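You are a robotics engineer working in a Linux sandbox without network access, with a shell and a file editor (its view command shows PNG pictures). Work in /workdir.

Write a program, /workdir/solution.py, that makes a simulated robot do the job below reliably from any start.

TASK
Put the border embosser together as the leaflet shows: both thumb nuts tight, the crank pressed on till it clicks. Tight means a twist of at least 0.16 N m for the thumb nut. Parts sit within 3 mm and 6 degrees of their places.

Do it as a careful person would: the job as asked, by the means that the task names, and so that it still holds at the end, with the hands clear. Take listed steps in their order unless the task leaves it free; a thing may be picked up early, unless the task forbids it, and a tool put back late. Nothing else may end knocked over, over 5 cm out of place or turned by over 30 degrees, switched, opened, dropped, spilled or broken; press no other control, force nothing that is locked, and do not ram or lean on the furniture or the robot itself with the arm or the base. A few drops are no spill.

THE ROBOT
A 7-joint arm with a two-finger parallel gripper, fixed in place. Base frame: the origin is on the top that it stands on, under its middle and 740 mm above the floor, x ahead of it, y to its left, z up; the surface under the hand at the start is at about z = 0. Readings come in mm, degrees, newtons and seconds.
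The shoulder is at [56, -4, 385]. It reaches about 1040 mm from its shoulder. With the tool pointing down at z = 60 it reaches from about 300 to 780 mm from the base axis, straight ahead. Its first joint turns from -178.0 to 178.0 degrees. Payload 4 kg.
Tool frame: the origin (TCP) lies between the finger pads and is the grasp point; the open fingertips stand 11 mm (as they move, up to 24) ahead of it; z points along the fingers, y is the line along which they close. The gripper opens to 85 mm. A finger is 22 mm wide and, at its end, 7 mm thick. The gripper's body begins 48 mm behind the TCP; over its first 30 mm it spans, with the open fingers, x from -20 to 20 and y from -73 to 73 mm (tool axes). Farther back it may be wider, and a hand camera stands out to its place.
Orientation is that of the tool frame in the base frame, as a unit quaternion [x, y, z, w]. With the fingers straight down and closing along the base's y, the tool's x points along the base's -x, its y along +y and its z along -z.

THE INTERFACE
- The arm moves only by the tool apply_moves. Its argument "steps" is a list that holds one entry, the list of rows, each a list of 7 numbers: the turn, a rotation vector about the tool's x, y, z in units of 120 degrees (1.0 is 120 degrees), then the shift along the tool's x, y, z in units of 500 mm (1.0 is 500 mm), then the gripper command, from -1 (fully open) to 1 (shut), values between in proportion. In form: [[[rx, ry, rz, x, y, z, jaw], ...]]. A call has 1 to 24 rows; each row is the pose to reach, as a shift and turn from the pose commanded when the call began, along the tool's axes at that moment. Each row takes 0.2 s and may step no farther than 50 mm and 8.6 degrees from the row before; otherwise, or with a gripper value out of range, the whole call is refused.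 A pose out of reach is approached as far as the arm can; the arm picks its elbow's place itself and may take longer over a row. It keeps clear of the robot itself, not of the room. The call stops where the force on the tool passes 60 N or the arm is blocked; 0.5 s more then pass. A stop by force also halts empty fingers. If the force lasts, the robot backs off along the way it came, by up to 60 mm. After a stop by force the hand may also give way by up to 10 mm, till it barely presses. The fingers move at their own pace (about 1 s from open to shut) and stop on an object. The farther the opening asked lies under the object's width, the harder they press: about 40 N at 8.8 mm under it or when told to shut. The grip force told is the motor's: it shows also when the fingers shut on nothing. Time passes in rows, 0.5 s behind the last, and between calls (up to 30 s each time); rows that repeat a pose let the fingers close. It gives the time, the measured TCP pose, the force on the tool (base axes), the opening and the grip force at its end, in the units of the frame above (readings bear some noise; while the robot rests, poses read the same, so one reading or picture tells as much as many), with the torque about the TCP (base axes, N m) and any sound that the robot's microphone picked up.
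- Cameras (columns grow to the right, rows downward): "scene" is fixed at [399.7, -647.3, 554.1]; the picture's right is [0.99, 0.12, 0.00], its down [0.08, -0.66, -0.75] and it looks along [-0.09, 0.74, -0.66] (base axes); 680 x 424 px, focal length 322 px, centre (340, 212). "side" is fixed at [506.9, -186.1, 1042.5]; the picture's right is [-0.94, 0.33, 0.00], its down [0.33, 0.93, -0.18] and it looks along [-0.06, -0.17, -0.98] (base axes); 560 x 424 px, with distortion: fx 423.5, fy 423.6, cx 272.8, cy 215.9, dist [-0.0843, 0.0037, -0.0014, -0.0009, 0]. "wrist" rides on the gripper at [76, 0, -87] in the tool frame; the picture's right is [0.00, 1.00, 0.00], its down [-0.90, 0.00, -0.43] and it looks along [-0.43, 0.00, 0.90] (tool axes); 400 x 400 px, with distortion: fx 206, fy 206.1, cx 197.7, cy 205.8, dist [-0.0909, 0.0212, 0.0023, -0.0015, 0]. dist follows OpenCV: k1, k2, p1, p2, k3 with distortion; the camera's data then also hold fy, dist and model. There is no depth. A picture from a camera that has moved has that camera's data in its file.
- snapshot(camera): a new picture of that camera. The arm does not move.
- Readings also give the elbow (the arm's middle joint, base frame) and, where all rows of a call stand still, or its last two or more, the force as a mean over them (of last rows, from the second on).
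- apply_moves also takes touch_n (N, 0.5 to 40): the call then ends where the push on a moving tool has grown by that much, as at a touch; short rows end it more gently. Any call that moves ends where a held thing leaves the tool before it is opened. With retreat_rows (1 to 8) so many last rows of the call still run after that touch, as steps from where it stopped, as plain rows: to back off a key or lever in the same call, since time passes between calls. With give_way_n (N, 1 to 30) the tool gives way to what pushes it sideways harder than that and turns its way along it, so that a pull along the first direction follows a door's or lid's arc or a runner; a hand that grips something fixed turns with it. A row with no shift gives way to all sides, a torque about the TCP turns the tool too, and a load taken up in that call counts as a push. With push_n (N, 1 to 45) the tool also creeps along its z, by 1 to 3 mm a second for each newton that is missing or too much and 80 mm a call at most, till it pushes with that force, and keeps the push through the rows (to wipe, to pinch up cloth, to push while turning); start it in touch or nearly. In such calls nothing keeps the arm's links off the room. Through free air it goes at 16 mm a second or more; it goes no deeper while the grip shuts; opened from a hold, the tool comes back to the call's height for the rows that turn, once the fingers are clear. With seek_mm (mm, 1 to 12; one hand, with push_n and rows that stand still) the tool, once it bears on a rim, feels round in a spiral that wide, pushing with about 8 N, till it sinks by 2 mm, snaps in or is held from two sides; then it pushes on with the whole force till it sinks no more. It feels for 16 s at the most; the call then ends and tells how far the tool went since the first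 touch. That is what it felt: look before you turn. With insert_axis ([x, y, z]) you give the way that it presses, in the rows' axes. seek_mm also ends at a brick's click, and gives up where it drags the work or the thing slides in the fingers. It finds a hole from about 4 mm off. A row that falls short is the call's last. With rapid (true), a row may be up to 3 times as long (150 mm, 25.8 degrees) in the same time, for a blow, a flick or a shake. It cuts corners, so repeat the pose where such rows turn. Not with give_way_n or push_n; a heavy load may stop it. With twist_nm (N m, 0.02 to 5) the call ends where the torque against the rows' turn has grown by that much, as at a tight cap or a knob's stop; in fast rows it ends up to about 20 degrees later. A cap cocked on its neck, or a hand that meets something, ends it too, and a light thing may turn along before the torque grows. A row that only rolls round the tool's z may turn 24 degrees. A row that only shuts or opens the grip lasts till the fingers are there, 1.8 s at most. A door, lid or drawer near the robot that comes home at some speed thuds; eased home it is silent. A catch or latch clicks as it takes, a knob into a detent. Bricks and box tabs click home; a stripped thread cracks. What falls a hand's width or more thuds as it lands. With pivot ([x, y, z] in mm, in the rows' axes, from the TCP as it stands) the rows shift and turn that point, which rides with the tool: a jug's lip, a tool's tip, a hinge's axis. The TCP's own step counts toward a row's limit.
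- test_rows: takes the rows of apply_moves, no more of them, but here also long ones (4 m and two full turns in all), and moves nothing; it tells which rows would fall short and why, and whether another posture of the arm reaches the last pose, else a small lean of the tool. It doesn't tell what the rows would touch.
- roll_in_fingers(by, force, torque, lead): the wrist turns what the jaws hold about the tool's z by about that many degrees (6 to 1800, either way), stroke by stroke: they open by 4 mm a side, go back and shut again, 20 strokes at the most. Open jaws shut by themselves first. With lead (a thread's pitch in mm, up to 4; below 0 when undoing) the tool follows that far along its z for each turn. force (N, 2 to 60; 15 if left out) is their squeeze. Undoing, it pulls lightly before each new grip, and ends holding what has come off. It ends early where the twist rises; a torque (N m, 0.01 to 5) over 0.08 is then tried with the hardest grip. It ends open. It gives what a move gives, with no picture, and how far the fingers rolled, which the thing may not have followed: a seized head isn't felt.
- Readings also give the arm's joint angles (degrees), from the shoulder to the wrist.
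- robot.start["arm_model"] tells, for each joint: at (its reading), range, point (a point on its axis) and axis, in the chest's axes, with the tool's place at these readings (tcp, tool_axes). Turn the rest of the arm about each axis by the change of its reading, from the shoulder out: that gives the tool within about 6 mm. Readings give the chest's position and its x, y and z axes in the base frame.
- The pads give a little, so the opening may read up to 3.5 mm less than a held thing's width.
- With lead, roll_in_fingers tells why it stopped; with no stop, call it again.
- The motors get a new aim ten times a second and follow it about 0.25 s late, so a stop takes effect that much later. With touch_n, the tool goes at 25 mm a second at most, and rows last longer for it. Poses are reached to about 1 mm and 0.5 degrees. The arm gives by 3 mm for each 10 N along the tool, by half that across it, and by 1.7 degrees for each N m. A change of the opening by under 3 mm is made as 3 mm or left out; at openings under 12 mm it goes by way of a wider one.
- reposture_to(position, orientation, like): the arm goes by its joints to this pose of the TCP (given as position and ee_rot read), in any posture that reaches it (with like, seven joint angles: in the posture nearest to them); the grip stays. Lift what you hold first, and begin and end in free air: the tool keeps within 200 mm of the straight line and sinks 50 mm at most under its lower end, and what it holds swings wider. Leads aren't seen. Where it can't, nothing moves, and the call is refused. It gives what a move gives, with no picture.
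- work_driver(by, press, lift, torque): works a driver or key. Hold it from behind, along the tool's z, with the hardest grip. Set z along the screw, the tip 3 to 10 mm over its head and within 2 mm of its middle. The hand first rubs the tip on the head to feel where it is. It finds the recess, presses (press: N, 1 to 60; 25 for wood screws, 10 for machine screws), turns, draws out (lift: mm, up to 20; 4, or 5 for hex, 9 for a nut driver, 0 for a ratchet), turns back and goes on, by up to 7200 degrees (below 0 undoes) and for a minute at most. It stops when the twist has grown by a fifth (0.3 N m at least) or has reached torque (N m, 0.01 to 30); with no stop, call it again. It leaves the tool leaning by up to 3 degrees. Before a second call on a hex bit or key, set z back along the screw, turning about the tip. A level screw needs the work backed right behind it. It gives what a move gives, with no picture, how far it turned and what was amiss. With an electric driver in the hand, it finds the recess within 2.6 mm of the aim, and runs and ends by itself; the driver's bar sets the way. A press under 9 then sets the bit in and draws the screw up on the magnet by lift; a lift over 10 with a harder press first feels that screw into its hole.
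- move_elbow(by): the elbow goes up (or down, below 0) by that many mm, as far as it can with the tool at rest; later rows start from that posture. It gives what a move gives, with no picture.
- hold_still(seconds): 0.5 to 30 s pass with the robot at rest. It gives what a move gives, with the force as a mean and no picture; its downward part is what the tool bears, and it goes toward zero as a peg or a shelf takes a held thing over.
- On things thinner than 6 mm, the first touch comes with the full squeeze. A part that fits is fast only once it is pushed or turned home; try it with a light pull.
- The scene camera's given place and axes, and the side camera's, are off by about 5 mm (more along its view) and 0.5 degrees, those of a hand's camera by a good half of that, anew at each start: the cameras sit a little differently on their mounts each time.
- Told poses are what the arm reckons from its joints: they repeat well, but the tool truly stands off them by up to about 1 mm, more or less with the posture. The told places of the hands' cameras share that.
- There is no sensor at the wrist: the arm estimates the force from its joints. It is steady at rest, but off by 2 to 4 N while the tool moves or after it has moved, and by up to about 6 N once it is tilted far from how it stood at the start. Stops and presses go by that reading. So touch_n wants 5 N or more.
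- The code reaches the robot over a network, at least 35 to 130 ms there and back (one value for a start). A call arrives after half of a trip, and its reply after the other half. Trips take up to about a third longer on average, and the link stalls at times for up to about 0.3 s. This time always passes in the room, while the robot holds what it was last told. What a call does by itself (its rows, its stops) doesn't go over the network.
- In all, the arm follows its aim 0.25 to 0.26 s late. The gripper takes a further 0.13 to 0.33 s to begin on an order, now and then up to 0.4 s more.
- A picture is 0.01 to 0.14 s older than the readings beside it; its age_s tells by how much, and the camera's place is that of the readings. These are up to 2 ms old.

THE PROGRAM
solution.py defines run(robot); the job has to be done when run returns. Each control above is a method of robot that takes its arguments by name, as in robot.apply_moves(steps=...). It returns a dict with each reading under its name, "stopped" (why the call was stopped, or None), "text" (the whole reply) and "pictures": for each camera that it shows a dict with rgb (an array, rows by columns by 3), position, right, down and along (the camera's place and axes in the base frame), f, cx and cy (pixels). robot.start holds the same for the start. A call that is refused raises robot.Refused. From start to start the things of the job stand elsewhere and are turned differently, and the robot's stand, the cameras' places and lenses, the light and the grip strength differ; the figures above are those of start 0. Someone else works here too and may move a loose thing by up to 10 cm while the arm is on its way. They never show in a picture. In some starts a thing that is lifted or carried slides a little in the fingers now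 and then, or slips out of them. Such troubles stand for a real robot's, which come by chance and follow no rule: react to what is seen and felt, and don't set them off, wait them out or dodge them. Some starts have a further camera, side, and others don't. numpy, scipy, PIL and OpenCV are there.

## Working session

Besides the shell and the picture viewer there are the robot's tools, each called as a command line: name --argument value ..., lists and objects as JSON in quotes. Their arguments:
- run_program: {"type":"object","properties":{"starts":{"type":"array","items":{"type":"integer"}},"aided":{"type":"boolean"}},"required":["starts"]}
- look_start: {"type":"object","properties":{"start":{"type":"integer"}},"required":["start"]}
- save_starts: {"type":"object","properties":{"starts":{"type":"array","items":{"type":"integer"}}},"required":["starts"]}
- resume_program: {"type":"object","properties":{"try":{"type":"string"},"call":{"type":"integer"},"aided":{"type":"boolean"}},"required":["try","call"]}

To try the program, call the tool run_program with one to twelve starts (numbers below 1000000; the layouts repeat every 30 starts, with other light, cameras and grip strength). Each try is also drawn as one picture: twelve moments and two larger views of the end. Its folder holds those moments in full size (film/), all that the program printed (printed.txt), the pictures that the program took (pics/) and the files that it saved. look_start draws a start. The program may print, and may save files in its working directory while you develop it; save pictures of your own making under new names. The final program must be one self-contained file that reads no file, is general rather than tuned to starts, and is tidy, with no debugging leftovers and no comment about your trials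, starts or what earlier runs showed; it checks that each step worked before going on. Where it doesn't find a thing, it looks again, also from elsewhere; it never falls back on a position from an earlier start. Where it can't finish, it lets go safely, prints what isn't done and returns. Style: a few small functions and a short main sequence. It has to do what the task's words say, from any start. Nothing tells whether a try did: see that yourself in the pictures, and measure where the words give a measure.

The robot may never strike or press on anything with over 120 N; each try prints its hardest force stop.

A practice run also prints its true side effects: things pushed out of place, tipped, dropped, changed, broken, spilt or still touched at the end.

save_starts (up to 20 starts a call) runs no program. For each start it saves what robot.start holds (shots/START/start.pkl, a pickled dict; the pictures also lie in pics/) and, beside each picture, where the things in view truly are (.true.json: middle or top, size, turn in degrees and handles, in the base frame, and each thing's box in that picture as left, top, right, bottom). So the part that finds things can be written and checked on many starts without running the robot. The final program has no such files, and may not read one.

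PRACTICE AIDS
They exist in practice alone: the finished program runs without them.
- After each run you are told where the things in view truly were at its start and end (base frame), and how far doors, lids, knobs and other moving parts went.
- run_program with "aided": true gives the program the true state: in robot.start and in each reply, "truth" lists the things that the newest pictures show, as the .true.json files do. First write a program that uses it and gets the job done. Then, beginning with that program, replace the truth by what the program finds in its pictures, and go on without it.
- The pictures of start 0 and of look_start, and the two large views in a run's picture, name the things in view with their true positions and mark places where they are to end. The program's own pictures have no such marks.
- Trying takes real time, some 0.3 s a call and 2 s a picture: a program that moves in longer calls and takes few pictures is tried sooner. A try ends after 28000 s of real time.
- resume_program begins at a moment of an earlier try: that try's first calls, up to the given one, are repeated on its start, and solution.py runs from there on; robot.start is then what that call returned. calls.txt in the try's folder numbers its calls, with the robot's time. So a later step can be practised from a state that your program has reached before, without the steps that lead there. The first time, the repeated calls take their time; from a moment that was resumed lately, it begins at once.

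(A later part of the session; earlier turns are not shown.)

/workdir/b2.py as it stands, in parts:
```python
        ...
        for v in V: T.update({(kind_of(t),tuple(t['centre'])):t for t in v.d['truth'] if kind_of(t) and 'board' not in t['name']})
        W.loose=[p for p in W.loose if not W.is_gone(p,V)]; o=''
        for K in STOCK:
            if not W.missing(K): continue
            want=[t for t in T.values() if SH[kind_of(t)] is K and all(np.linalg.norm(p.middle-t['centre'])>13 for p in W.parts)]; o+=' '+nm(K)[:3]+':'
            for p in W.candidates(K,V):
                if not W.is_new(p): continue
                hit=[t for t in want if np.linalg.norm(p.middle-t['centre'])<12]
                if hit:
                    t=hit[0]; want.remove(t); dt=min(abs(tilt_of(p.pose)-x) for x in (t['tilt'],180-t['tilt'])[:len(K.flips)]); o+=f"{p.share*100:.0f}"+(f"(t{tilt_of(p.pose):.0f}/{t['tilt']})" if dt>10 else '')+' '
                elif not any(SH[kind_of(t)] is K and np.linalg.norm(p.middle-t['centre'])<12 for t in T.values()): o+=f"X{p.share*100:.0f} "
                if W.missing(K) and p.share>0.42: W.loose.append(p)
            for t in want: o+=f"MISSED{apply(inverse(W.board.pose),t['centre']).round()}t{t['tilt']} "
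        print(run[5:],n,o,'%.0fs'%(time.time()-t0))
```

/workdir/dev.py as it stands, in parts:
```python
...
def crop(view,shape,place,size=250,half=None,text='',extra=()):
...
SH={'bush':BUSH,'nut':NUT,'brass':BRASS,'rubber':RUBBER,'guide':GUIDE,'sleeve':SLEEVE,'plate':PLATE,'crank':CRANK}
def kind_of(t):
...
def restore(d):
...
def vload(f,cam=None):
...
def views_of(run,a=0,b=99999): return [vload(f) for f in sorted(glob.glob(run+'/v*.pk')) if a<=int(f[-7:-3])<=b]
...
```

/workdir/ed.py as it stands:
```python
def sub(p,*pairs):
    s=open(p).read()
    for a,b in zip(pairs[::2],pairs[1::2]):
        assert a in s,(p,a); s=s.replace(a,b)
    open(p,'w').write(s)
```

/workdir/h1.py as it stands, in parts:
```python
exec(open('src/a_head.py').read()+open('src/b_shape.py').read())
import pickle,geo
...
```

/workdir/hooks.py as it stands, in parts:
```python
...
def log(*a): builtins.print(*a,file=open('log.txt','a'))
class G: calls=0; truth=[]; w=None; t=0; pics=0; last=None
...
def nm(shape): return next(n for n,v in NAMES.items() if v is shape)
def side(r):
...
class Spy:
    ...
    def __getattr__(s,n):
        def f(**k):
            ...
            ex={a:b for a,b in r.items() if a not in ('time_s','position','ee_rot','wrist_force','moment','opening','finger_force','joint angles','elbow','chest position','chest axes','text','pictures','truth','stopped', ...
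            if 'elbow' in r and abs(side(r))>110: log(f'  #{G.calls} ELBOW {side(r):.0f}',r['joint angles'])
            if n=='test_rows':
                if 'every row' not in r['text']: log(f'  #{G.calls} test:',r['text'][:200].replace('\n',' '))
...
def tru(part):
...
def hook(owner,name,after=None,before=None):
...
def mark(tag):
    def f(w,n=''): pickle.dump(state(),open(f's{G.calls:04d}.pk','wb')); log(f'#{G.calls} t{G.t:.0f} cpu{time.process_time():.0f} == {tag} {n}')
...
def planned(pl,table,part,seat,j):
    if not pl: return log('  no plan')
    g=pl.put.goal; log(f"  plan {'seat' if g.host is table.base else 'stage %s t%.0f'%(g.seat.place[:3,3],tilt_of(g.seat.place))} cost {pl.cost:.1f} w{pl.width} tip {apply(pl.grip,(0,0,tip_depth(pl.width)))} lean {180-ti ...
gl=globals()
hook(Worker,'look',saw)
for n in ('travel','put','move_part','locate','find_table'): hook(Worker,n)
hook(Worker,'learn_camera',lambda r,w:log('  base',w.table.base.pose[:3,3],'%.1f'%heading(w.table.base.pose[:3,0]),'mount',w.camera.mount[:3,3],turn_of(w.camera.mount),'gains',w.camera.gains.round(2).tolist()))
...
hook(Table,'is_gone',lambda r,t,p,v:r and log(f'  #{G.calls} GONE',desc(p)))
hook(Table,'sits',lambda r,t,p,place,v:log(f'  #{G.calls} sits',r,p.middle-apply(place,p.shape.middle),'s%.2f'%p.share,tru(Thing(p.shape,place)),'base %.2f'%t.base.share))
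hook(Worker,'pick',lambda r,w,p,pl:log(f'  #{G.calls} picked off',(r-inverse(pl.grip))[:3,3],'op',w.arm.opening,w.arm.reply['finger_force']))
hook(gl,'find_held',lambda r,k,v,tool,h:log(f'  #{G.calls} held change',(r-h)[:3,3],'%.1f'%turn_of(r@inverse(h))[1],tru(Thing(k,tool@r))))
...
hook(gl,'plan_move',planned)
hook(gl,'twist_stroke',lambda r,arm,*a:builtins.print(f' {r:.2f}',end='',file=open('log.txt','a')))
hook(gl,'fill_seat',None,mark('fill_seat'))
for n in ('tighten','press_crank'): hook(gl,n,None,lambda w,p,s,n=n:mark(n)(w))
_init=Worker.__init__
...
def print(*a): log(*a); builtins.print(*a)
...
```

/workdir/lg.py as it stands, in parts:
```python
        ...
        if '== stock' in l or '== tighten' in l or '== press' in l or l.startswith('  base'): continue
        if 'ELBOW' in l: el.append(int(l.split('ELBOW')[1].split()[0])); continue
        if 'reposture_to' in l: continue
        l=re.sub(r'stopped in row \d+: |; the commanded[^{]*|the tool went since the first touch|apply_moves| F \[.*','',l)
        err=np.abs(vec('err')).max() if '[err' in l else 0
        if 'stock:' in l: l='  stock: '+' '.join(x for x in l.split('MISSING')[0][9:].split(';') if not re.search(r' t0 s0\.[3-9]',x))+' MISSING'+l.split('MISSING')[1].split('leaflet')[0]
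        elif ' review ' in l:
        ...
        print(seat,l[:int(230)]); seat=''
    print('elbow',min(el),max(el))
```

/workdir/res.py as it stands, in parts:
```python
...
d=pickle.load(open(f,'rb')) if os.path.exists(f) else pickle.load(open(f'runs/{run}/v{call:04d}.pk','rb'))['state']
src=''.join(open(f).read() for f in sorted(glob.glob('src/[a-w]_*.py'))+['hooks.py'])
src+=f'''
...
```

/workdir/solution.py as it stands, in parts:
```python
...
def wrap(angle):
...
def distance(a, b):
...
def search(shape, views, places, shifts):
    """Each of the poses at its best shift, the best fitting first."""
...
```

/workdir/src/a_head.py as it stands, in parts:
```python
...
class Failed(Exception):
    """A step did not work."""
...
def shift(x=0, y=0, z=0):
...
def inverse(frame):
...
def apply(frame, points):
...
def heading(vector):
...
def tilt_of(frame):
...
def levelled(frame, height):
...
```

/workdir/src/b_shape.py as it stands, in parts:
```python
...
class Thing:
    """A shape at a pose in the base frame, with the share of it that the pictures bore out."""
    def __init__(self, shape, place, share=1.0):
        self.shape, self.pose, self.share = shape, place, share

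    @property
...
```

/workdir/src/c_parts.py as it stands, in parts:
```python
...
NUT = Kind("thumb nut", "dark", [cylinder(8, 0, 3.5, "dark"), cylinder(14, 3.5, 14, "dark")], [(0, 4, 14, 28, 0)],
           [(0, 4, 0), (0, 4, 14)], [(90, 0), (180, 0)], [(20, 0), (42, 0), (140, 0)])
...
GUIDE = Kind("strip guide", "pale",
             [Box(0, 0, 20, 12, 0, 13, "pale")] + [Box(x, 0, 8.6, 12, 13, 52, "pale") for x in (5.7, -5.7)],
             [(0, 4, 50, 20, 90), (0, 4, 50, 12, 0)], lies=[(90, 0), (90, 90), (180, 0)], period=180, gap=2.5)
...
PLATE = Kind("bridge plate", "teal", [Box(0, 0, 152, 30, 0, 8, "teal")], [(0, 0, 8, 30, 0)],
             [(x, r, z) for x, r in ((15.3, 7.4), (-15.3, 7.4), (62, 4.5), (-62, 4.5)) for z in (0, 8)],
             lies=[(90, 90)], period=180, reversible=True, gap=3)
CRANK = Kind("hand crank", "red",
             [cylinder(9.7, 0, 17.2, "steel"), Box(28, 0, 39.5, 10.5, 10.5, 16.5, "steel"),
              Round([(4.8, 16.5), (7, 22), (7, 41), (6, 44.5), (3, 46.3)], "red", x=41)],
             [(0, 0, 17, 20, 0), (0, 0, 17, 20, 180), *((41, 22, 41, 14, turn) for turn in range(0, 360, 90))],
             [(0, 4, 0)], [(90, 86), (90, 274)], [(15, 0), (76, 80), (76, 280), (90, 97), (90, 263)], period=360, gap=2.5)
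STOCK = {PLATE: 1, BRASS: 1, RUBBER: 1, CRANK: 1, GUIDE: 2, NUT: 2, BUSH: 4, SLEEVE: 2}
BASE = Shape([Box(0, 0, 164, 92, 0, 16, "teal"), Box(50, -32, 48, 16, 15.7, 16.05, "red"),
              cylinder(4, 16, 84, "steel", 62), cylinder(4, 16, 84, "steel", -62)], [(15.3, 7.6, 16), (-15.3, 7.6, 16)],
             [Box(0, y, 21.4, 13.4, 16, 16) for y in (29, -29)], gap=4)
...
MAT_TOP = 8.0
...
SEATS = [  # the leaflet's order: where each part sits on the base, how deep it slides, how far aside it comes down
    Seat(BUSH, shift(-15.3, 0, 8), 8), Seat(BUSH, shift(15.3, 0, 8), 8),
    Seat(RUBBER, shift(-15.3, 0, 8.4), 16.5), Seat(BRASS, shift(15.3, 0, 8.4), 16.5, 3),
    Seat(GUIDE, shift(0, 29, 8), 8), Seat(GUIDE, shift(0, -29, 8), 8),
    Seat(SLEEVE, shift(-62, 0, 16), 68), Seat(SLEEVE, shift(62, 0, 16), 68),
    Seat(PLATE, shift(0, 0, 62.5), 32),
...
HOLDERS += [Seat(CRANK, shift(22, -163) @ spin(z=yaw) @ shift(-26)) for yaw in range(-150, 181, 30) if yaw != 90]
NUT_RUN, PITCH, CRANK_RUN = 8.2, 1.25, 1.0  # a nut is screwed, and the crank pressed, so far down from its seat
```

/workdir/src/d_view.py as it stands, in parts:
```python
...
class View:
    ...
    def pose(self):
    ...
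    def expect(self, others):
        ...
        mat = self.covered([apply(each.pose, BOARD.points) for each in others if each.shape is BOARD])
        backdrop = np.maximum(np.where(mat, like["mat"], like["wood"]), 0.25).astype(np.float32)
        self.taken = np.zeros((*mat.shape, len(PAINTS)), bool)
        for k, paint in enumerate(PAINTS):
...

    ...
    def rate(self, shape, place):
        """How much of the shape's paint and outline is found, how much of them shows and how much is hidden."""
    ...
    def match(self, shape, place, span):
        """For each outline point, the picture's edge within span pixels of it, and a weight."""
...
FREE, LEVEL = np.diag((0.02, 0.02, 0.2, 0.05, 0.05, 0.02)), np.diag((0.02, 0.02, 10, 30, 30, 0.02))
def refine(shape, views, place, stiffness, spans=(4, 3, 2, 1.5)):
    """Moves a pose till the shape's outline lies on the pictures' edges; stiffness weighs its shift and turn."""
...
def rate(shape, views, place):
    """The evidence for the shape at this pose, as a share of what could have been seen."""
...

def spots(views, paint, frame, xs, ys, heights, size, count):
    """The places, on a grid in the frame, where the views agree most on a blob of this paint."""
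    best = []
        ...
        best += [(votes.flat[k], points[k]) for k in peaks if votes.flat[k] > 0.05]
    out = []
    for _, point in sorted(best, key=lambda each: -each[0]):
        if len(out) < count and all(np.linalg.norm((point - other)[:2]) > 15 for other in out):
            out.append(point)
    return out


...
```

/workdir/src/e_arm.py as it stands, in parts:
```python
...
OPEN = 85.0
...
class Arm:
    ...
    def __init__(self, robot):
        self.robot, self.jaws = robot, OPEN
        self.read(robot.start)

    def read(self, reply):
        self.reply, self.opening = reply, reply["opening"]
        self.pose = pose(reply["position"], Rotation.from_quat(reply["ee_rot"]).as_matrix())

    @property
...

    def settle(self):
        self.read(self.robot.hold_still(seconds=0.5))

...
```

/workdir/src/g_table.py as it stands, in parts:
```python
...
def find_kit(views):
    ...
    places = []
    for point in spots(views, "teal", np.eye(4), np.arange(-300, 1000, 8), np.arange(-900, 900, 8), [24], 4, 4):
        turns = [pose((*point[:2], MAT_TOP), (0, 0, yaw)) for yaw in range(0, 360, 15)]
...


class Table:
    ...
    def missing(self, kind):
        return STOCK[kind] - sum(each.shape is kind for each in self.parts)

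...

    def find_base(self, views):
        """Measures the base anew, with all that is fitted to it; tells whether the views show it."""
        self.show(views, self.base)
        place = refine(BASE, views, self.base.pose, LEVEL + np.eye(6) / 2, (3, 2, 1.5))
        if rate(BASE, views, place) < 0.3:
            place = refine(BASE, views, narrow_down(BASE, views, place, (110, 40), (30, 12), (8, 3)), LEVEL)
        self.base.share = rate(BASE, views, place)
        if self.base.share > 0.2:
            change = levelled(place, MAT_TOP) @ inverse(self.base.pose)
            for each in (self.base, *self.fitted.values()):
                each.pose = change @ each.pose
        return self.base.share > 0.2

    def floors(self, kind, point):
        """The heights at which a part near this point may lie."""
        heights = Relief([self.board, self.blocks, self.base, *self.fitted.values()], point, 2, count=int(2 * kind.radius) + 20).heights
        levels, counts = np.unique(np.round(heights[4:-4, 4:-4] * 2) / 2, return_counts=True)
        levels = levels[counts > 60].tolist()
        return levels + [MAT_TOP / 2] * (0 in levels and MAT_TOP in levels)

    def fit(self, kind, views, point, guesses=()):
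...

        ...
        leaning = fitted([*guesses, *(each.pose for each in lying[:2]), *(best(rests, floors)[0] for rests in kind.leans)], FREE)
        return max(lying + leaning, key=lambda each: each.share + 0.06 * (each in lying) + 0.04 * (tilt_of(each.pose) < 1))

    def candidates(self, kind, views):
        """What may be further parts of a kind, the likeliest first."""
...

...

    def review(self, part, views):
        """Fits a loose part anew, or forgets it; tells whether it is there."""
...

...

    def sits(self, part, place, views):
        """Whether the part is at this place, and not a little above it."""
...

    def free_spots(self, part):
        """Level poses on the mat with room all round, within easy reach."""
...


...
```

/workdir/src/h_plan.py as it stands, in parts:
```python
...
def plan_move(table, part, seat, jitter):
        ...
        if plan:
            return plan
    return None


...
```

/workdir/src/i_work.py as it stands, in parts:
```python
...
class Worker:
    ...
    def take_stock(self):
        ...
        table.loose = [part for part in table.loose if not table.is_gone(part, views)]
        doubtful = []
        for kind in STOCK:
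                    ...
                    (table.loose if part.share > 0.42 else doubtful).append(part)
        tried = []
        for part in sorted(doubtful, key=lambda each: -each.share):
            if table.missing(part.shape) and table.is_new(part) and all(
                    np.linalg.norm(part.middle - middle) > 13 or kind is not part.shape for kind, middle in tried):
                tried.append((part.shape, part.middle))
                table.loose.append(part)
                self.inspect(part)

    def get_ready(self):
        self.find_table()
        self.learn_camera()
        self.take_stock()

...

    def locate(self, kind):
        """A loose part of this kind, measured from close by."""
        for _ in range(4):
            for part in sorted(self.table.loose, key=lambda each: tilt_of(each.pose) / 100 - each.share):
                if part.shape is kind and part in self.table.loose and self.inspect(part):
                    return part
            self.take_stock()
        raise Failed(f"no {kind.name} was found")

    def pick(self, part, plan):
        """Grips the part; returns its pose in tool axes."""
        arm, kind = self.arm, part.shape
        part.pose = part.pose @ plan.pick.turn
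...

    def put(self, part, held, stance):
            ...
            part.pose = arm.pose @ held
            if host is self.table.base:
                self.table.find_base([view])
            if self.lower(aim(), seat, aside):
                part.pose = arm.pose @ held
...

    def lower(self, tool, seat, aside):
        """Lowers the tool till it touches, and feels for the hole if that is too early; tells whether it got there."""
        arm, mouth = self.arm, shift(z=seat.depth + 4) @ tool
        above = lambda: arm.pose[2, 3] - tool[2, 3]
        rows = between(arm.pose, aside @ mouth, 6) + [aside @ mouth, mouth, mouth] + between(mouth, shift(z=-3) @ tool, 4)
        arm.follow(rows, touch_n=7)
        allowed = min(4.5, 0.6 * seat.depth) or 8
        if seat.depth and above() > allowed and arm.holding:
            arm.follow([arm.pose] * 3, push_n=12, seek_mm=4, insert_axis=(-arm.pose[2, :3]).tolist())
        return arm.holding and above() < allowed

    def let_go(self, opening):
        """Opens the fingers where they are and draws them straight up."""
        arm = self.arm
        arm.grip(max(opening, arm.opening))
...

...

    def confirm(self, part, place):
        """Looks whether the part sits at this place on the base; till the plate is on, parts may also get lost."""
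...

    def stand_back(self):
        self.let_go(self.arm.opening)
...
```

View /workdir/v/a.png

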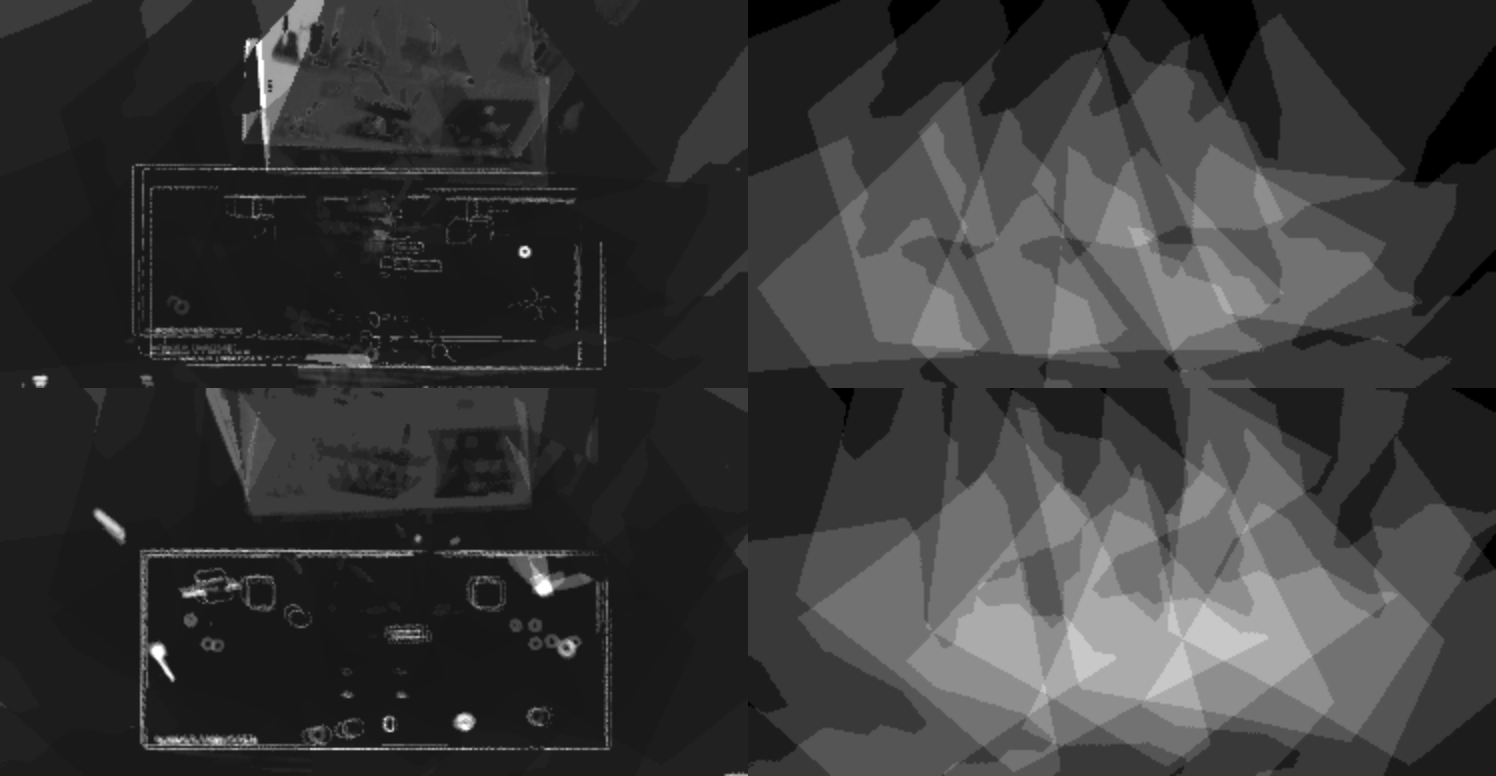

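```bash
cd /workdir && python3 - <<'E'
from ed import sub
sub('src/d_view.py','def spots(views, paint, frame, xs, ys, heights, size, count):\n    """The places, on a grid in the frame, where the views agree most on a blob of this paint."""',
'def spots(views, paint, frame, xs, ys, heights, size):\n    """The places, on a grid in the frame, where the views agree on a blob of this paint; the best come first."""',
'''    out = []
    for _, point in sorted(best, key=lambda each: -each[0]):
        if len(out) < count and all(np.linalg.norm((point - other)[:2]) > 15 for other in out):
            out.append(point)
    return out
''','''    return [point for _, point in sorted(best, key=lambda each: -each[0])]


def apart(points, gap, count):
    """The first few points that lie at least a gap apart, seen from above."""
    out = []
    for point in points:
        if len(out) < count and all(np.linalg.norm((point - other)[:2]) > gap for other in out):
            out.append(point)
    return out
''')
sub('src/b_shape.py','''        self.shape, self.pose, self.share = shape, place, share
''','''        self.shape, self.pose, self.share, self.failures = shape, place, share, 0
''')
sub('src/g_table.py',
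'''    for point in spots(views, "teal", np.eye(4), np.arange(-300, 1000, 8), np.arange(-900, 900, 8), [24], 4, 4):''',
'''    for point in apart(spots(views, "teal", np.eye(4), np.arange(-300, 1000, 8), np.arange(-900, 900, 8), [24], 4), 15, 4):''',
'''        return STOCK[kind] - sum(each.shape is kind for each in self.parts)''',
'''        """How many such parts are neither fitted nor clearly seen."""
        sure = [*self.fitted.values(), *(each for each in self.loose if each.share > 0.35)]
        return max(0, STOCK[kind] - sum(each.shape is kind for each in sure))''',
'''each.share + 0.06 * (each in lying) + 0.04 * (tilt_of(each.pose) < 1))''','''each.share + 0.05 * (each in lying) + 0.025 * (tilt_of(each.pose) < 1))''',
'''        out = []
        for k in np.argsort(-worth):
            if len(out) < 3 and room[k] > part.shape.radius + 8 and all(np.linalg.norm(points[k] - each) > 60 for each in out):
                out.append(points[k])
        return [pose(point, (0, 0, heading(point - SHOULDER))) for point in out]''',
'''        points = [points[k] for k in np.argsort(-worth) if room[k] > part.shape.radius + 8]
        return [pose(point, (0, 0, heading(point - SHOULDER))) for point in apart(points, 60, 3)]''')
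s=open('src/g_table.py').read()
a=s.index('    def candidates'); b=s.index('    def review')
s=s[:a]+'''    def may_hold(self, point):
        """Whether a part can be at this point: not behind the leaflet, and high up only over the base."""
        aside, _, before = apply(inverse(self.leaflet.pose), point)
        return (abs(aside) > 225 or before > 0) and (point[2] < 60 or np.linalg.norm((point - self.base.middle)[:2]) < 90)

    def candidates(self, views):
        """What may be the missing parts, the likeliest first."""
        self.show(views)
        parts = []
        for kind in filter(self.missing, STOCK):
            points = spots(views, kind.paint, self.board.pose, np.arange(-560, 560, 3), np.arange(-240, 340, 3),
                           (16, 28, 52, 84), 8 if kind is PLATE else 1.7)
            for point in apart(filter(self.may_hold, points), 15, self.missing(kind) + 6):
                near = self.nearest_views(views, point)
                parts += [self.fit(kind, near, point)] if near else []
        return sorted((each for each in parts if each.share > 0.12), key=lambda each: -each.share)

    def is_new(self, part):
        """Whether the part is clear of the base and the known parts."""
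        return ((abs(apply(inverse(self.base.pose), part.middle)) > (82, 46, 13.5)).any() and self.may_hold(part.middle * (1, 1, 0))
                and all(np.linalg.norm(part.middle - each.middle) > 13 for each in self.parts))

'''+s[b:]
a=s.index('    def find_base'); b=s.index('    def floors')
s=s[:a]+'''    def find_base(self, views):
        """Measures the base anew, with all that is fitted to it; tells whether the views show it."""
        self.show(views, self.base)
        best = Thing(BASE, refine(BASE, views, self.base.pose, LEVEL + np.eye(6) / 2, (3, 2, 1.5)))
        best.share = rate(BASE, views, best.pose)
        for stages in (((12, 8), (4, 2)), ((110, 40), (30, 12), (8, 3))):
            place = refine(BASE, views, narrow_down(BASE, views, self.base.pose, *stages), LEVEL)
            best = max(best, Thing(BASE, place, rate(BASE, views, place)), key=lambda each: each.share + 0.03 * (each is best))
            if best.share > 0.33:
                break
        self.base.share = best.share
        if best.share > 0.25:
            change = levelled(best.pose, MAT_TOP) @ inverse(self.base.pose)
            for each in (self.base, *self.fitted.values()):
                each.pose = change @ each.pose
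        return best.share > 0.25

'''+s[b:]
open('src/g_table.py','w').write(s)
E
python3 - <<'E'
s=open('/workdir/b2.py').read()
a=s.index("        W.loose=[p for p")
s=s[:a]+'''        W.loose=[p for p in W.loose if not W.is_gone(p,V)]; o=''
        want=[t for t in T.values() if all(np.linalg.norm(p.middle-t['centre'])>13 for p in W.parts)]
        for least in (0.42,0.12):
            o+=' ||'
            for p in W.candidates(V):
                K=p.shape
                if p.share<least or not W.missing(K) or not W.is_new(p): continue
                hit=[t for t in want if SH[kind_of(t)] is K and np.linalg.norm(p.middle-t['centre'])<12]
                if hit:
                    t=hit[0]; want.remove(t); dt=min(abs(tilt_of(p.pose)-x) for x in (t['tilt'],180-t['tilt'])[:len(K.flips)])
                    if dt>10 or least<.4: o+=f" {nm(K)[:3]}{p.share*100:.0f}"+(f"(t{tilt_of(p.pose):.0f}/{t['tilt']})" if dt>10 else '')
                    p.share=max(p.share,.4); W.loose.append(p)
                else:
                    o+=f" X{nm(K)[:3]}{p.share*100:.0f}{apply(inverse(W.board.pose),p.middle).round()}"
                    if p.share>.42: W.loose.append(p)
        for t in want: o+=f" MISSED {kind_of(t)}{apply(inverse(W.board.pose),t['centre']).round()}t{t['tilt']} "
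        print(run[5:],n,o,'%.0fs'%(time.time()-t0))
'''
open('/workdir/b2.py','w').write(s)
E
export OMP_NUM_THREADS=1;(python3 b2.py '02[12]_start[03]|01[6-8]_start2' > l0 2>&1 & N=2 python3 b2.py '022_start4' > l1 2>&1; wait); cat l0 l1
```

```text
017_start22 22  || || XGUI44[ 405. -244.    2.] NUT42 BUS41 NUT40 BUS38 MISSED guide[255.  40.  26.]t0  38s
018_start22 22  || || BUS41 GUI40 GUI40 BUS39 NUT39 BRA38 NUT36 54s
022_start38 22  || || BUS39 26s
022_start41 22  || || BRA41 GUI41 BUS40 NUT40 35s
022_start41 329  || || GUI36 21s
022_start47 22  || || 25s
022_start48 22  || || BUS41 BUS40 NUT38 30s
022_start48 356  || || 5s
```

```bash
cd /workdir && cat > d28.py <<'E'
from dev import *
V=views_of('runs/017_start22',23,90)[:10]; W=restore(V[-1].d['state']); W.find_leaflet(V); W.find_board(V); W.show(V)
c=apply(W.board.pose,(405,-244,2)); near=W.nearest_views(V,c); p=W.fit(GUIDE,near,c); print(len(near),p.share)
cv2.imwrite('v/a.png',np.hstack([crop(v,GUIDE,p.pose,300,50) for v in near]))
E
OMP_NUM_THREADS=1 python3 d28.py
```

```text
2 0.39978072329755526
```

View /workdir/v/a.png

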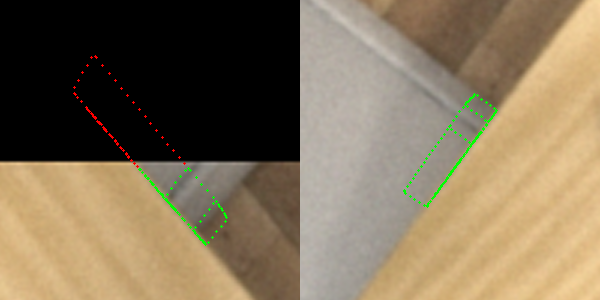

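```bash
cd /workdir && python3 - <<'E'
from ed import sub
sub('src/d_view.py','''        backdrop = np.maximum(np.where(mat, like["mat"], like["wood"]), 0.25).astype(np.float32)
''','''        walls = cv2.morphologyEx(like["pale"].astype(np.float32), cv2.MORPH_OPEN, np.ones((45, 45)))
        backdrop = np.maximum(np.where(mat, like["mat"], like["wood"]), np.maximum(walls, 0.25))
''')
s=open('src/i_work.py').read()
a=s.index('        doubtful = []'); b=s.index('    def get_ready')
s=s[:a]+'''        tried = []
        for least in (0.42, 0):
            for part in table.candidates(views):
                seen = any(kind is part.shape and np.linalg.norm(part.middle - middle) < 13 for kind, middle in tried)
                if part.share > least and table.missing(part.shape) and table.is_new(part) and not seen:
                    tried.append((part.shape, part.middle))
                    table.loose.append(part)
                    if part.share < 0.38:
                        self.inspect(part)

'''+s[b:]
a=s.index('    def locate'); b=s.index('    def pick')
s=s[:a]+'''    def locate(self, kind):
        """A loose part of this kind, measured from close by; None if there is none to be seen."""
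        for looked in range(4):
            if looked:
                self.take_stock()
            for part in sorted(self.table.loose, key=lambda each: tilt_of(each.pose) / 1000 + each.failures / 10 - each.share):
                if part.shape is kind and part in self.table.loose and self.inspect(part):
                    if looked or not part.failures or not self.table.missing(kind):
                        return part
        return None

'''+s[b:]
a=s.index('    def lower'); b=s.index('    def let_go')
s=s[:a]+'''    def lower(self, tool, seat, aside):
        """Lowers the tool till it touches, and feels for the hole if that is too early; tells whether it got there."""
        arm, mouth, under = self.arm, shift(z=seat.depth + 4) @ tool, shift(z=-3) @ tool
        allowed = min(4.5, 0.6 * seat.depth) or 8
        too_high = lambda: arm.holding and arm.pose[2, 3] - tool[2, 3] > allowed
        arm.follow(between(arm.pose, aside @ mouth, 6) + [aside @ mouth, mouth, mouth] + between(mouth, under, 4), touch_n=7)
        for _ in range(2):
            if too_high():
                arm.move(under, 3, touch_n=7)
        if seat.depth and too_high():
            arm.follow([arm.pose] * 3, push_n=12, seek_mm=4, insert_axis=(-arm.pose[2, :3]).tolist())
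        return arm.holding and not too_high()

'''+s[b:]
a=s.index('    def confirm'); b=s.index('    def stand_back')
s=s[:a]+'''    def check_base(self, views):
        """Measures the base in these views, or else from farther off; returns views that show it."""
        for _ in range(3):
            if self.table.find_base(views):
                return views
            views = self.look_at(self.table.base.middle + self.chance.uniform(-30, 30, 3) * (1, 1, 0), FAR + NEAR)
        raise Failed("the base was lost from sight")

    def confirm(self, number, sunk=0.0):
        """Looks whether a part sits in this seat, and notes it; till the plate is on, parts may also get lost."""
        table, (kind, place, *_) = self.table, SEATS[number]
        part = Thing(kind, table.base.pose @ shift(z=-sunk) @ place)
        table.fitted[number] = part
        loose, table.loose = table.loose, [each for each in table.loose if np.linalg.norm(each.middle - part.middle) > 13]
        views = self.check_base(self.look_at(part.middle, NEAR))
        if not table.sits(part, views):
            del table.fitted[number]
            table.loose = loose
        if all(each.shape is not PLATE for each in table.fitted.values()):
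            table.fitted = {k: each for k, each in table.fitted.items() if k == number or not table.is_gone(each, views)}
        return number in table.fitted

'''+s[b:]
s=s.replace('''            if host is self.table.base:
                self.table.find_base([view])
''','''            if host is self.table.base and not self.table.find_base([view]):
                raise Failed("the base is not where it was")
''')
open('src/i_work.py','w').write(s)
s=open('src/g_table.py').read()
a=s.index('    def sits'); b=s.index('    def free_spots')
s=s[:a]+'''    def sits(self, part, views):
        """Whether the part is at its place, and not a little above it."""
        self.show(views, part)
        kind = part.shape
        places = [refine(kind, views, shift(z=lift) @ part.pose, LEVEL * 0.1 + FREE, (3, 2, 1.5)) for lift in (0, 3.5)]
        found = max((Thing(kind, each, rate(kind, views, each)) for each in places), key=lambda each: each.share)
        off = found.middle - part.middle
        return found.share > 0.18 and np.linalg.norm(off[:2]) < 2.5 and abs(off[2]) < 2.2

'''+s[b:]
open('src/g_table.py','w').write(s)
sub('src/e_arm.py','''        self.robot, self.jaws = robot, OPEN
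''','''        self.robot, self.jaws, self.heard = robot, OPEN, []
''','''        self.reply, self.opening = reply, reply["opening"]
''','''        self.reply, self.opening = reply, reply["opening"]
        self.heard.append(str(reply.get("heard")))
''','''    def settle(self):''','''    def screw(self, angle, torque):
        """Rolls the thing between the fingers down its thread; tells whether the torque stopped it."""
        self.read(self.robot.roll_in_fingers(by=angle, torque=torque, lead=PITCH))
        self.jaws = self.opening
        return "torque" in (self.reply["stopped"] or "")

    def settle(self):''')
E
cat > src/j_job.py <<'E'
# ---------------------------------------------------------------- the job

def fill_seat(worker, number):
    """Brings a part into this seat, by way of other places where it needs a new grip."""
    seat, trouble = SEATS[number], None
    for _ in range(12):
        part = worker.locate(seat.kind)
        if not part:
            trouble = "none was found"
            break
        try:
            plan = plan_move(worker.table, part, seat, lambda: worker.chance.uniform(0, 1.5) * bool(part.failures))
            worker.move_part(part, plan)
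            if plan.put.goal.seat is not seat:
                continue
            trouble = "it does not sit right"
        except Failed as error:
            trouble = error
        part.failures += 1
        if worker.confirm(number):
            return
    if not worker.confirm(number):
        raise Failed(f"the {seat.kind.name} is not in its place: {trouble}")


def tighten(worker, number):
    """Screws the nut down till the twist has stopped the hand twice running and the nut is seen on the plate."""
    arm, nut = worker.arm, worker.table.fitted[number]
    for _ in range(3):
        tool, stops = downward(apply(nut.pose, (0, 0, 4.5 + tip_depth(28)))), []
        arm.jaws = 40
        worker.travel(tool)
        if arm.follow([shift(z=arm.pose[2, 3] - tool[2, 3]) @ tool] * 2 + between(shift(z=30) @ tool, tool, 6), touch_n=8):
            while len(stops) < 9 and stops[-2:] != [True, True]:
                stops.append(arm.screw(720, NUT_TORQUE))
        worker.let_go(40)
        if worker.confirm(number, NUT_RUN) and stops[-2:] == [True, True]:
            return
    raise Failed("a thumb nut is not tight")


def press_crank(worker, number):
    """Presses on the hub with shut fingers till the crank clicks."""
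    arm, crank = worker.arm, worker.table.fitted[number]
    for push in (35, 42, 45):
        tool = downward(apply(crank.pose, (0, 0, 15 + tip_depth(0))))
        arm.grip(0)
        worker.travel(tool)
        arm.follow([shift(z=arm.pose[2, 3] - tool[2, 3]) @ tool] + between(shift(z=20) @ tool, tool, 4), touch_n=8)
        arm.follow([arm.pose] * 12, push_n=push)
        worker.let_go(0)
        if worker.confirm(number, CRANK_RUN) and any("snap" in sound or "click" in sound for sound in arm.heard):
            return
    raise Failed("the crank has not clicked home")


def assemble(worker):
    """Fills the seats in the leaflet's order, going back to any that has lost its part."""
    for _ in range(len(SEATS) + 6):
        number = min(set(range(len(SEATS))) - set(worker.table.fitted))
        worker.arm.heard.clear()
        fill_seat(worker, number)
        if SEATS[number].kind is NUT:
            tighten(worker, number)
        if SEATS[number].kind is CRANK:
            return press_crank(worker, number)
    raise Failed("the parts do not stay in their places")


def run(robot):
    worker = Worker(robot)
    try:
        worker.get_ready()
        assemble(worker)
    except (Failed, robot.Refused) as error:
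        print("The embosser is not finished:", error)
    if worker.table:
        worker.stand_back()


E
grep -h heard runs/0*/log.txt | sed -E 's/.*heard.: //' | cut -c1-30 | sort | uniq -c; grep -n "heard" -B3 -A3 runs/022_start38/log.txt | cut -c1-200 | head -30
```

```text
      1 'snap'} F [-4.4, -2.1, 35.6]
275-  #1244 lower True [-0.3 -0.   0.9]
276-  #1254 sits True [-0.3 -0.6  0.5] s0.36  [err [-0.   0.9  0. ] t0] base 0.49
277-#1254 t1672 cpu167 == press_crank 
278:  #1259 apply_moves {'push_n': 35}  {'heard': 'snap'} F [-4.4, -2.1, 35.6]
279-  #1269 sits False [ 0.2 -0.3  3.4] s0.40  [err [-0.2  1.  -2.6] t0] base 0.48
280-  #1284 sits False [ 0.1 -0.2  3.4] s0.38  [err [ 0.  -0.1 -2.6] t0] base 0.47
281-  #1299 sits False [ 0.3 -0.2  3.8] s0.39  [err [ 0.2  0.3 -2.6] t0] base 0.46
```

```bash
cd /workdir && python3 - <<'E'
from ed import sub
s=open('src/j_job.py').read()
a=s.index('def fill_seat'); b=s.index('def assemble')
s=s[:a]+'''def fill_seat(worker, number):
    """Brings a part into this seat, by way of other places where it needs a new grip."""
    seat, trouble = SEATS[number], "it does not sit right"
    for _ in range(12):
        try:
            part = worker.locate(seat.kind)
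            part.tries += 1
            plan = plan_move(worker.table, part, seat, lambda: worker.chance.uniform(0, 1.5) * (part.tries > 1))
            worker.move_part(part, plan)
            if plan.put.goal.seat is not seat:
                part.tries -= 1
                continue
        except Failed as error:
            trouble = error
        if worker.confirm(number):
            return
    raise Failed(f"the {seat.kind.name} is not in its place: {trouble}")


def tighten(worker, number):
    """Screws the nut down till the torque has stopped the hand three times running."""
    arm = worker.arm
    for _ in range(3):
        arm.jaws, stops = 40, []
        if worker.come_down_on(SEATS[number], 1.5 + tip_depth(28)):
            while len(stops) < 7 and stops[-3:] != [True] * 3:
                stops.append(arm.screw(720, NUT_TORQUE))
        worker.let_go(40)
        if worker.confirm(number, NUT_RUN) and stops[-3:] == [True] * 3:
            return
    raise Failed("a thumb nut is not tight")


def press_crank(worker, number):
    """Presses on the hub with shut fingers till the crank clicks."""
    arm = worker.arm
    for push in (35, 42, 45):
        arm.grip(0)
        worker.come_down_on(SEATS[number], 15 + tip_depth(0))
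        arm.follow([arm.pose] * 12, push_n=push)
        worker.let_go(0)
        if worker.confirm(number, CRANK_RUN) and any("snap" in sound or "click" in sound for sound in arm.heard):
            return
    raise Failed("the crank has not clicked home")


'''+s[b:]
open('src/j_job.py','w').write(s)
sub('src/b_shape.py','self.failures','self.tries')
sub('src/c_parts.py','''NUT_RUN, PITCH, CRANK_RUN = 8.2, 1.25, 1.0  # a nut is screwed, and the crank pressed, so far down from its seat
''','''NUT_RUN, CRANK_RUN = 8.2, 1.0  # a nut is screwed, and the crank pressed, so far down from its seat
PITCH, NUT_TORQUE = 1.25, 0.26
''')
s=open('src/i_work.py').read()
a=s.index('    def locate'); b=s.index('    def pick')
s=s[:a]+'''    def locate(self, kind):
        """A loose part of this kind, measured from close by; one that is doubtful and gave trouble sets off a search."""
        for searched in (False, True):
            if searched:
                self.take_stock()
            for part in sorted(self.table.loose, key=lambda each: tilt_of(each.pose) / 200 + each.tries / 10 - each.share):
                if part.shape is kind and part in self.table.loose and self.inspect(part):
                    if searched or not part.tries or not self.table.missing(kind):
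                        return part
        raise Failed(f"no {kind.name} was found")

'''+s[b:]
s=s.replace('''    def let_go(self''','''    def come_down_on(self, seat, height):
        """Brings the upright tool slowly to this height over a seat; tells whether it met nothing."""
        tool = downward(apply(self.table.base.pose @ seat.place, (0, 0, height)))
        self.travel(shift(z=30) @ tool)
        over = shift(z=self.arm.pose[2, 3] - tool[2, 3]) @ tool
        return self.arm.follow([over] * 2 + between(over, tool, 5) + [tool], touch_n=8) or distance(self.arm.pose, tool) < 2

    def let_go(self''')
open('src/i_work.py','w').write(s)
sub('src/h_plan.py','''            return plan
    return None
''','''            return plan
    raise Failed(f"there is no way to take the {kind.name}")
''')
sub('hooks.py',
'''            if 'elbow' in r and abs(side(r))>110: log(f'  #{G.calls} ELBOW {side(r):.0f}',r['joint angles'])
''','''            if 'elbow' in r and G.w and G.w.table:
                e=apply(inverse(G.w.table.board.pose),r['elbow'])
                if e[0]>570 and e[2]<680 or e[1]>400 and e[2]<400: log(f'  #{G.calls} ELBOW',e,r['joint angles'])
''',
'''hook(Table,'sits',lambda r,t,p,place,v:log(f'  #{G.calls} sits',r,p.middle-apply(place,p.shape.middle),'s%.2f'%p.share,tru(Thing(p.shape,place)),'base %.2f'%t.base.share))
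''','''_rate=rate
def rate(shape,views,place):
    r=_rate(shape,views,place); G.rated=[*G.rated[-1:],(r,place)]; return r
G.rated=[]
def sat(r,t,p,v):
    s,pl=max(G.rated,key=lambda x:x[0]); log(f'  #{G.calls} sits',r,apply(pl,p.shape.middle)-p.middle,'s%.2f'%s,tru(p),'base %.2f'%t.base.share)
hook(Table,'sits',sat)
def fb0(t,v): G.b0=t.base.pose
def fb(r,t,v):
    d=inverse(G.b0)@t.base.pose
    if t.base.share<0.36 or distance(d,np.eye(4))>1.5 or abs(heading(d[:3,0]))>1: log(f'  #{G.calls} BASE',r,len(v),'s%.2f'%t.base.share,d[:2,3],'%.1f'%heading(d[:3,0]),[(np.round(apply(inverse(t.base.pose),x['centre'])[:2],1),round(wrap(x['yaw']-heading(t.base.pose[:3,0])),1)) for x in G.truth if x['name']=='embosser base'])
hook(Table,'find_base',fb,fb0)
''',
'''hook(gl,'twist_stroke',lambda r,arm,*a:builtins.print(f' {r:.2f}',end='',file=open('log.txt','a')))
''','',
"lambda w,p,s,n=n:mark(n)(w))","lambda w,k,n=n:mark(n)(w,k))",
"    if not pl: return log('  no plan')\n","",
"'locate','find_table')","'locate','find_table','check_base')")
sub('lg.py',"        if 'ELBOW' in l: el.append(int(l.split('ELBOW')[1].split()[0])); continue\n","        if 'ELBOW' in l:\n            el.append(1)\n            if len(el)>4: continue\n        if 'roll_in' in l: print('roll',re.search(r\"rolled': ([-\\d]+)\",l)[1],'stop'*('torque' in l),l.split('fingers {}')[1].split('{')[0][:60]*('torque' not in l),re.findall('heard.{12}',l) or '',end='; '); continue\n",
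"    print('elbow',min(el),max(el))\n","")
E
sed -n 1,200p src/i_work.py | sed -n '62,100p'; ./build.sh src/[a-w]_*.py hooks.py; python3 -c "import ast;ast.parse(open('solution.py').read())"
export OMP_NUM_THREADS=1;(python3 b2.py '02[12]_start[03]|01[6-8]_start2' > l0 2>&1 & N=2 python3 b2.py '022_start4' > l1 2>&1; wait); cat l0 l1
```

```text
        raise Failed("the kit was not found")

    def learn_camera(self):
        """Looks at the base from four sides to learn how the wrist camera sits and sees colours."""
        base, views = self.table.base.pose, []
        for roll, pitch, place in ((-100, 0, (-60, -25, 117)), (0, 12, (0, 0, 150)), (0, 0, (0, -70, 117)), (100, 0, (60, -25, 117))):
            self.travel(downward(apply(base, place), roll) @ spin(y=pitch))
            views.append(self.look())
        self.table = Table(calibrate(self.camera, views, base))
        self.camera.gains = MAT_COLOUR / self.table.mat_colour(views)

    def survey(self):
        """Pictures of the whole board and the table round it, each time from a little elsewhere."""
        points = lattice((-120, 90), range(-360, 361, 180), [0])[:, [1, 0, 2]][[0, 1, 2, 3, 4, 9, 8, 7, 6, 5]]
        points[:, :2] += self.chance.uniform(-30, 30, 2)
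        return [view for point in apply(self.table.board.pose, points) for view in self.look_at(point, FAR)]

    def take_stock(self):
        """Forgets the parts that are gone and looks for all that are missing."""
        table, views = self.table, self.survey()
        if table.leaflet.shape is LEAFLET_ROOM:
            table.find_leaflet(views)
            table.find_board(views)
        table.find_base(table.nearest_views(views, table.base.middle, table.base) or views)
        table.loose = [part for part in table.loose if not table.is_gone(part, views)]
        tried = []
        for least in (0.42, 0):
            for part in table.candidates(views):
                seen = any(kind is part.shape and np.linalg.norm(part.middle - middle) < 13 for kind, middle in tried)
                if part.share > least and table.missing(part.shape) and table.is_new(part) and not seen:
                    tried.append((part.shape, part.middle))
                    table.loose.append(part)
                    if part.share < 0.38:
                        self.inspect(part)

    def get_ready(self):
        self.find_table()
        self.learn_camera()
        self.take_stock()
017_start22 22  || || GUI42 NUT42 BUS41 NUT40 BUS38 39s
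018_start22 22  || || BUS41 GUI40 GUI40 BUS39 NUT39 BRA38 NUT36 56s
022_start38 22  || || BUS39 27s
022_start41 22  || || BRA41 GUI41 BUS40 NUT40 32s
022_start41 329  || || GUI36 22s
022_start47 22  || || 25s
022_start48 22  || || BUS41 BUS40 NUT38 30s
022_start48 356  || || 5s
```

```bash
cd /workdir && cat > b3.py <<'E'
# sits on empty seats, and find_base in hover views
from dev import *
import re
def score(W,part,V):
    W.show(V,part); K=part.shape
    places=[refine(K,V,shift(z=l)@part.pose,LEVEL*0.1+FREE,(3,2,1.5)) for l in (0,3.5)]
    s,p=max(((rate(K,V,e),e) for e in places),key=lambda x:x[0]); return s,apply(p,K.middle)-part.middle
for run in sys.argv[1:]:
  files=sorted(glob.glob(run+'/v*.pk')); idx={int(f[-7:-3]):k for k,f in enumerate(files)}; o=[]; o2=[]; 
  for l in open(run+'/log.txt'):
    m=re.match(r'\s+#(\d+) (sits True|held change)',l)
    if not m: continue
    k=idx[int(m[1])]
    if 'held' in m[2]:
        v=vload(files[k]); W=restore(v.d['state']); P=[p for p in W.loose if p.shape is SEATS[min(13,len(W.fitted))].kind]
        if np.linalg.norm((v.tool[:3,3]-W.base.middle)[:2])<80:
            b=W.base.pose; W.find_base([v]); d=inverse(b)@W.base.pose; o2.append(f"{len(W.fitted)}:{W.base.share:.2f}/{np.linalg.norm(d[:2,3]):.1f}")
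        continue
    V=[vload(f) for f in files[k-1:k+1]]; W=restore(V[1].d['state']); n=len(W.fitted)
    if n>12: continue
    W.loose=[]; W.fitted[n]=Thing(SEATS[n].kind,W.base.pose@SEATS[n].place); W.find_base(V)
    p=Thing(SEATS[n+1].kind,W.base.pose@SEATS[n+1].place); s,off=score(W,p,V); o.append(f"{n+1}:{s:.2f}/{np.linalg.norm(off):.1f}")
  print(run,'empty',*o); print('   hover',*o2)
E
export OMP_NUM_THREADS=1;(python3 b3.py runs/022_start38 runs/018_start0 > l0 2>&1 & python3 b3.py runs/022_start41 runs/022_start48 > l1 2>&1; wait); cat l0 l1
```

```text
runs/022_start38 empty 1:-0.32/4.1 2:-0.32/1.3 3:-0.34/1.4 4:-0.22/1.5 5:-0.13/1.9 6:-0.07/3.6 7:-0.01/5.1 8:-0.20/0.6 9:-0.22/3.9 10:-0.20/4.1 11:-0.38/1.6 12:-0.21/0.7 13:-0.30/0.9
   hover 0:0.55/0.9 1:0.54/0.5 2:0.45/0.1 3:0.47/0.1 4:0.51/0.3 5:0.39/0.6 6:0.41/0.2 7:0.50/0.2 8:0.49/0.3 9:0.49/0.3 10:0.44/0.3 11:0.45/0.4 12:0.44/0.4 13:0.43/0.1
runs/018_start0 empty 1:-0.34/4.2 2:-0.38/0.2 3:-0.26/3.8 4:-0.10/4.2 5:-0.15/3.6 6:-0.11/3.8 7:-0.15/3.9 8:-0.15/3.9
   hover 0:0.56/0.4 1:0.50/0.3 2:0.47/0.2 3:0.43/0.3 4:0.48/0.0 5:0.40/0.2 6:0.53/0.3 7:0.36/0.3 8:0.44/0.2 8:0.32/19.2 8:0.35/0.7 8:0.47/50.1
runs/022_start41 empty 1:-0.32/4.2 2:-0.32/1.5 3:-0.32/1.7 4:-0.25/0.9 5:-0.20/0.2 6:-0.10/0.6 7:-0.08/3.7 8:-0.20/0.3 9:-0.23/3.8 10:-0.20/4.3 11:-0.38/2.9 12:-0.21/4.6
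   hover 0:0.54/0.9 1:0.54/0.7 2:0.44/0.3 3:0.50/0.6 4:0.55/0.6 5:0.42/1.1 6:0.41/0.4 7:0.53/0.4 8:0.50/0.4 9:0.50/0.5 10:0.49/0.3 11:0.46/0.7 12:-0.18/0.0 12:0.50/2.2
runs/022_start48 empty 1:-0.32/4.0 2:-0.32/1.1 3:-0.34/1.1 4:-0.22/1.8 5:-0.15/1.8 6:-0.06/3.6 7:0.02/6.0
   hover 0:0.54/0.5 1:0.54/0.1 2:0.45/0.4 3:0.51/0.3 4:0.52/0.5 5:0.43/0.9 6:0.42/0.4
```

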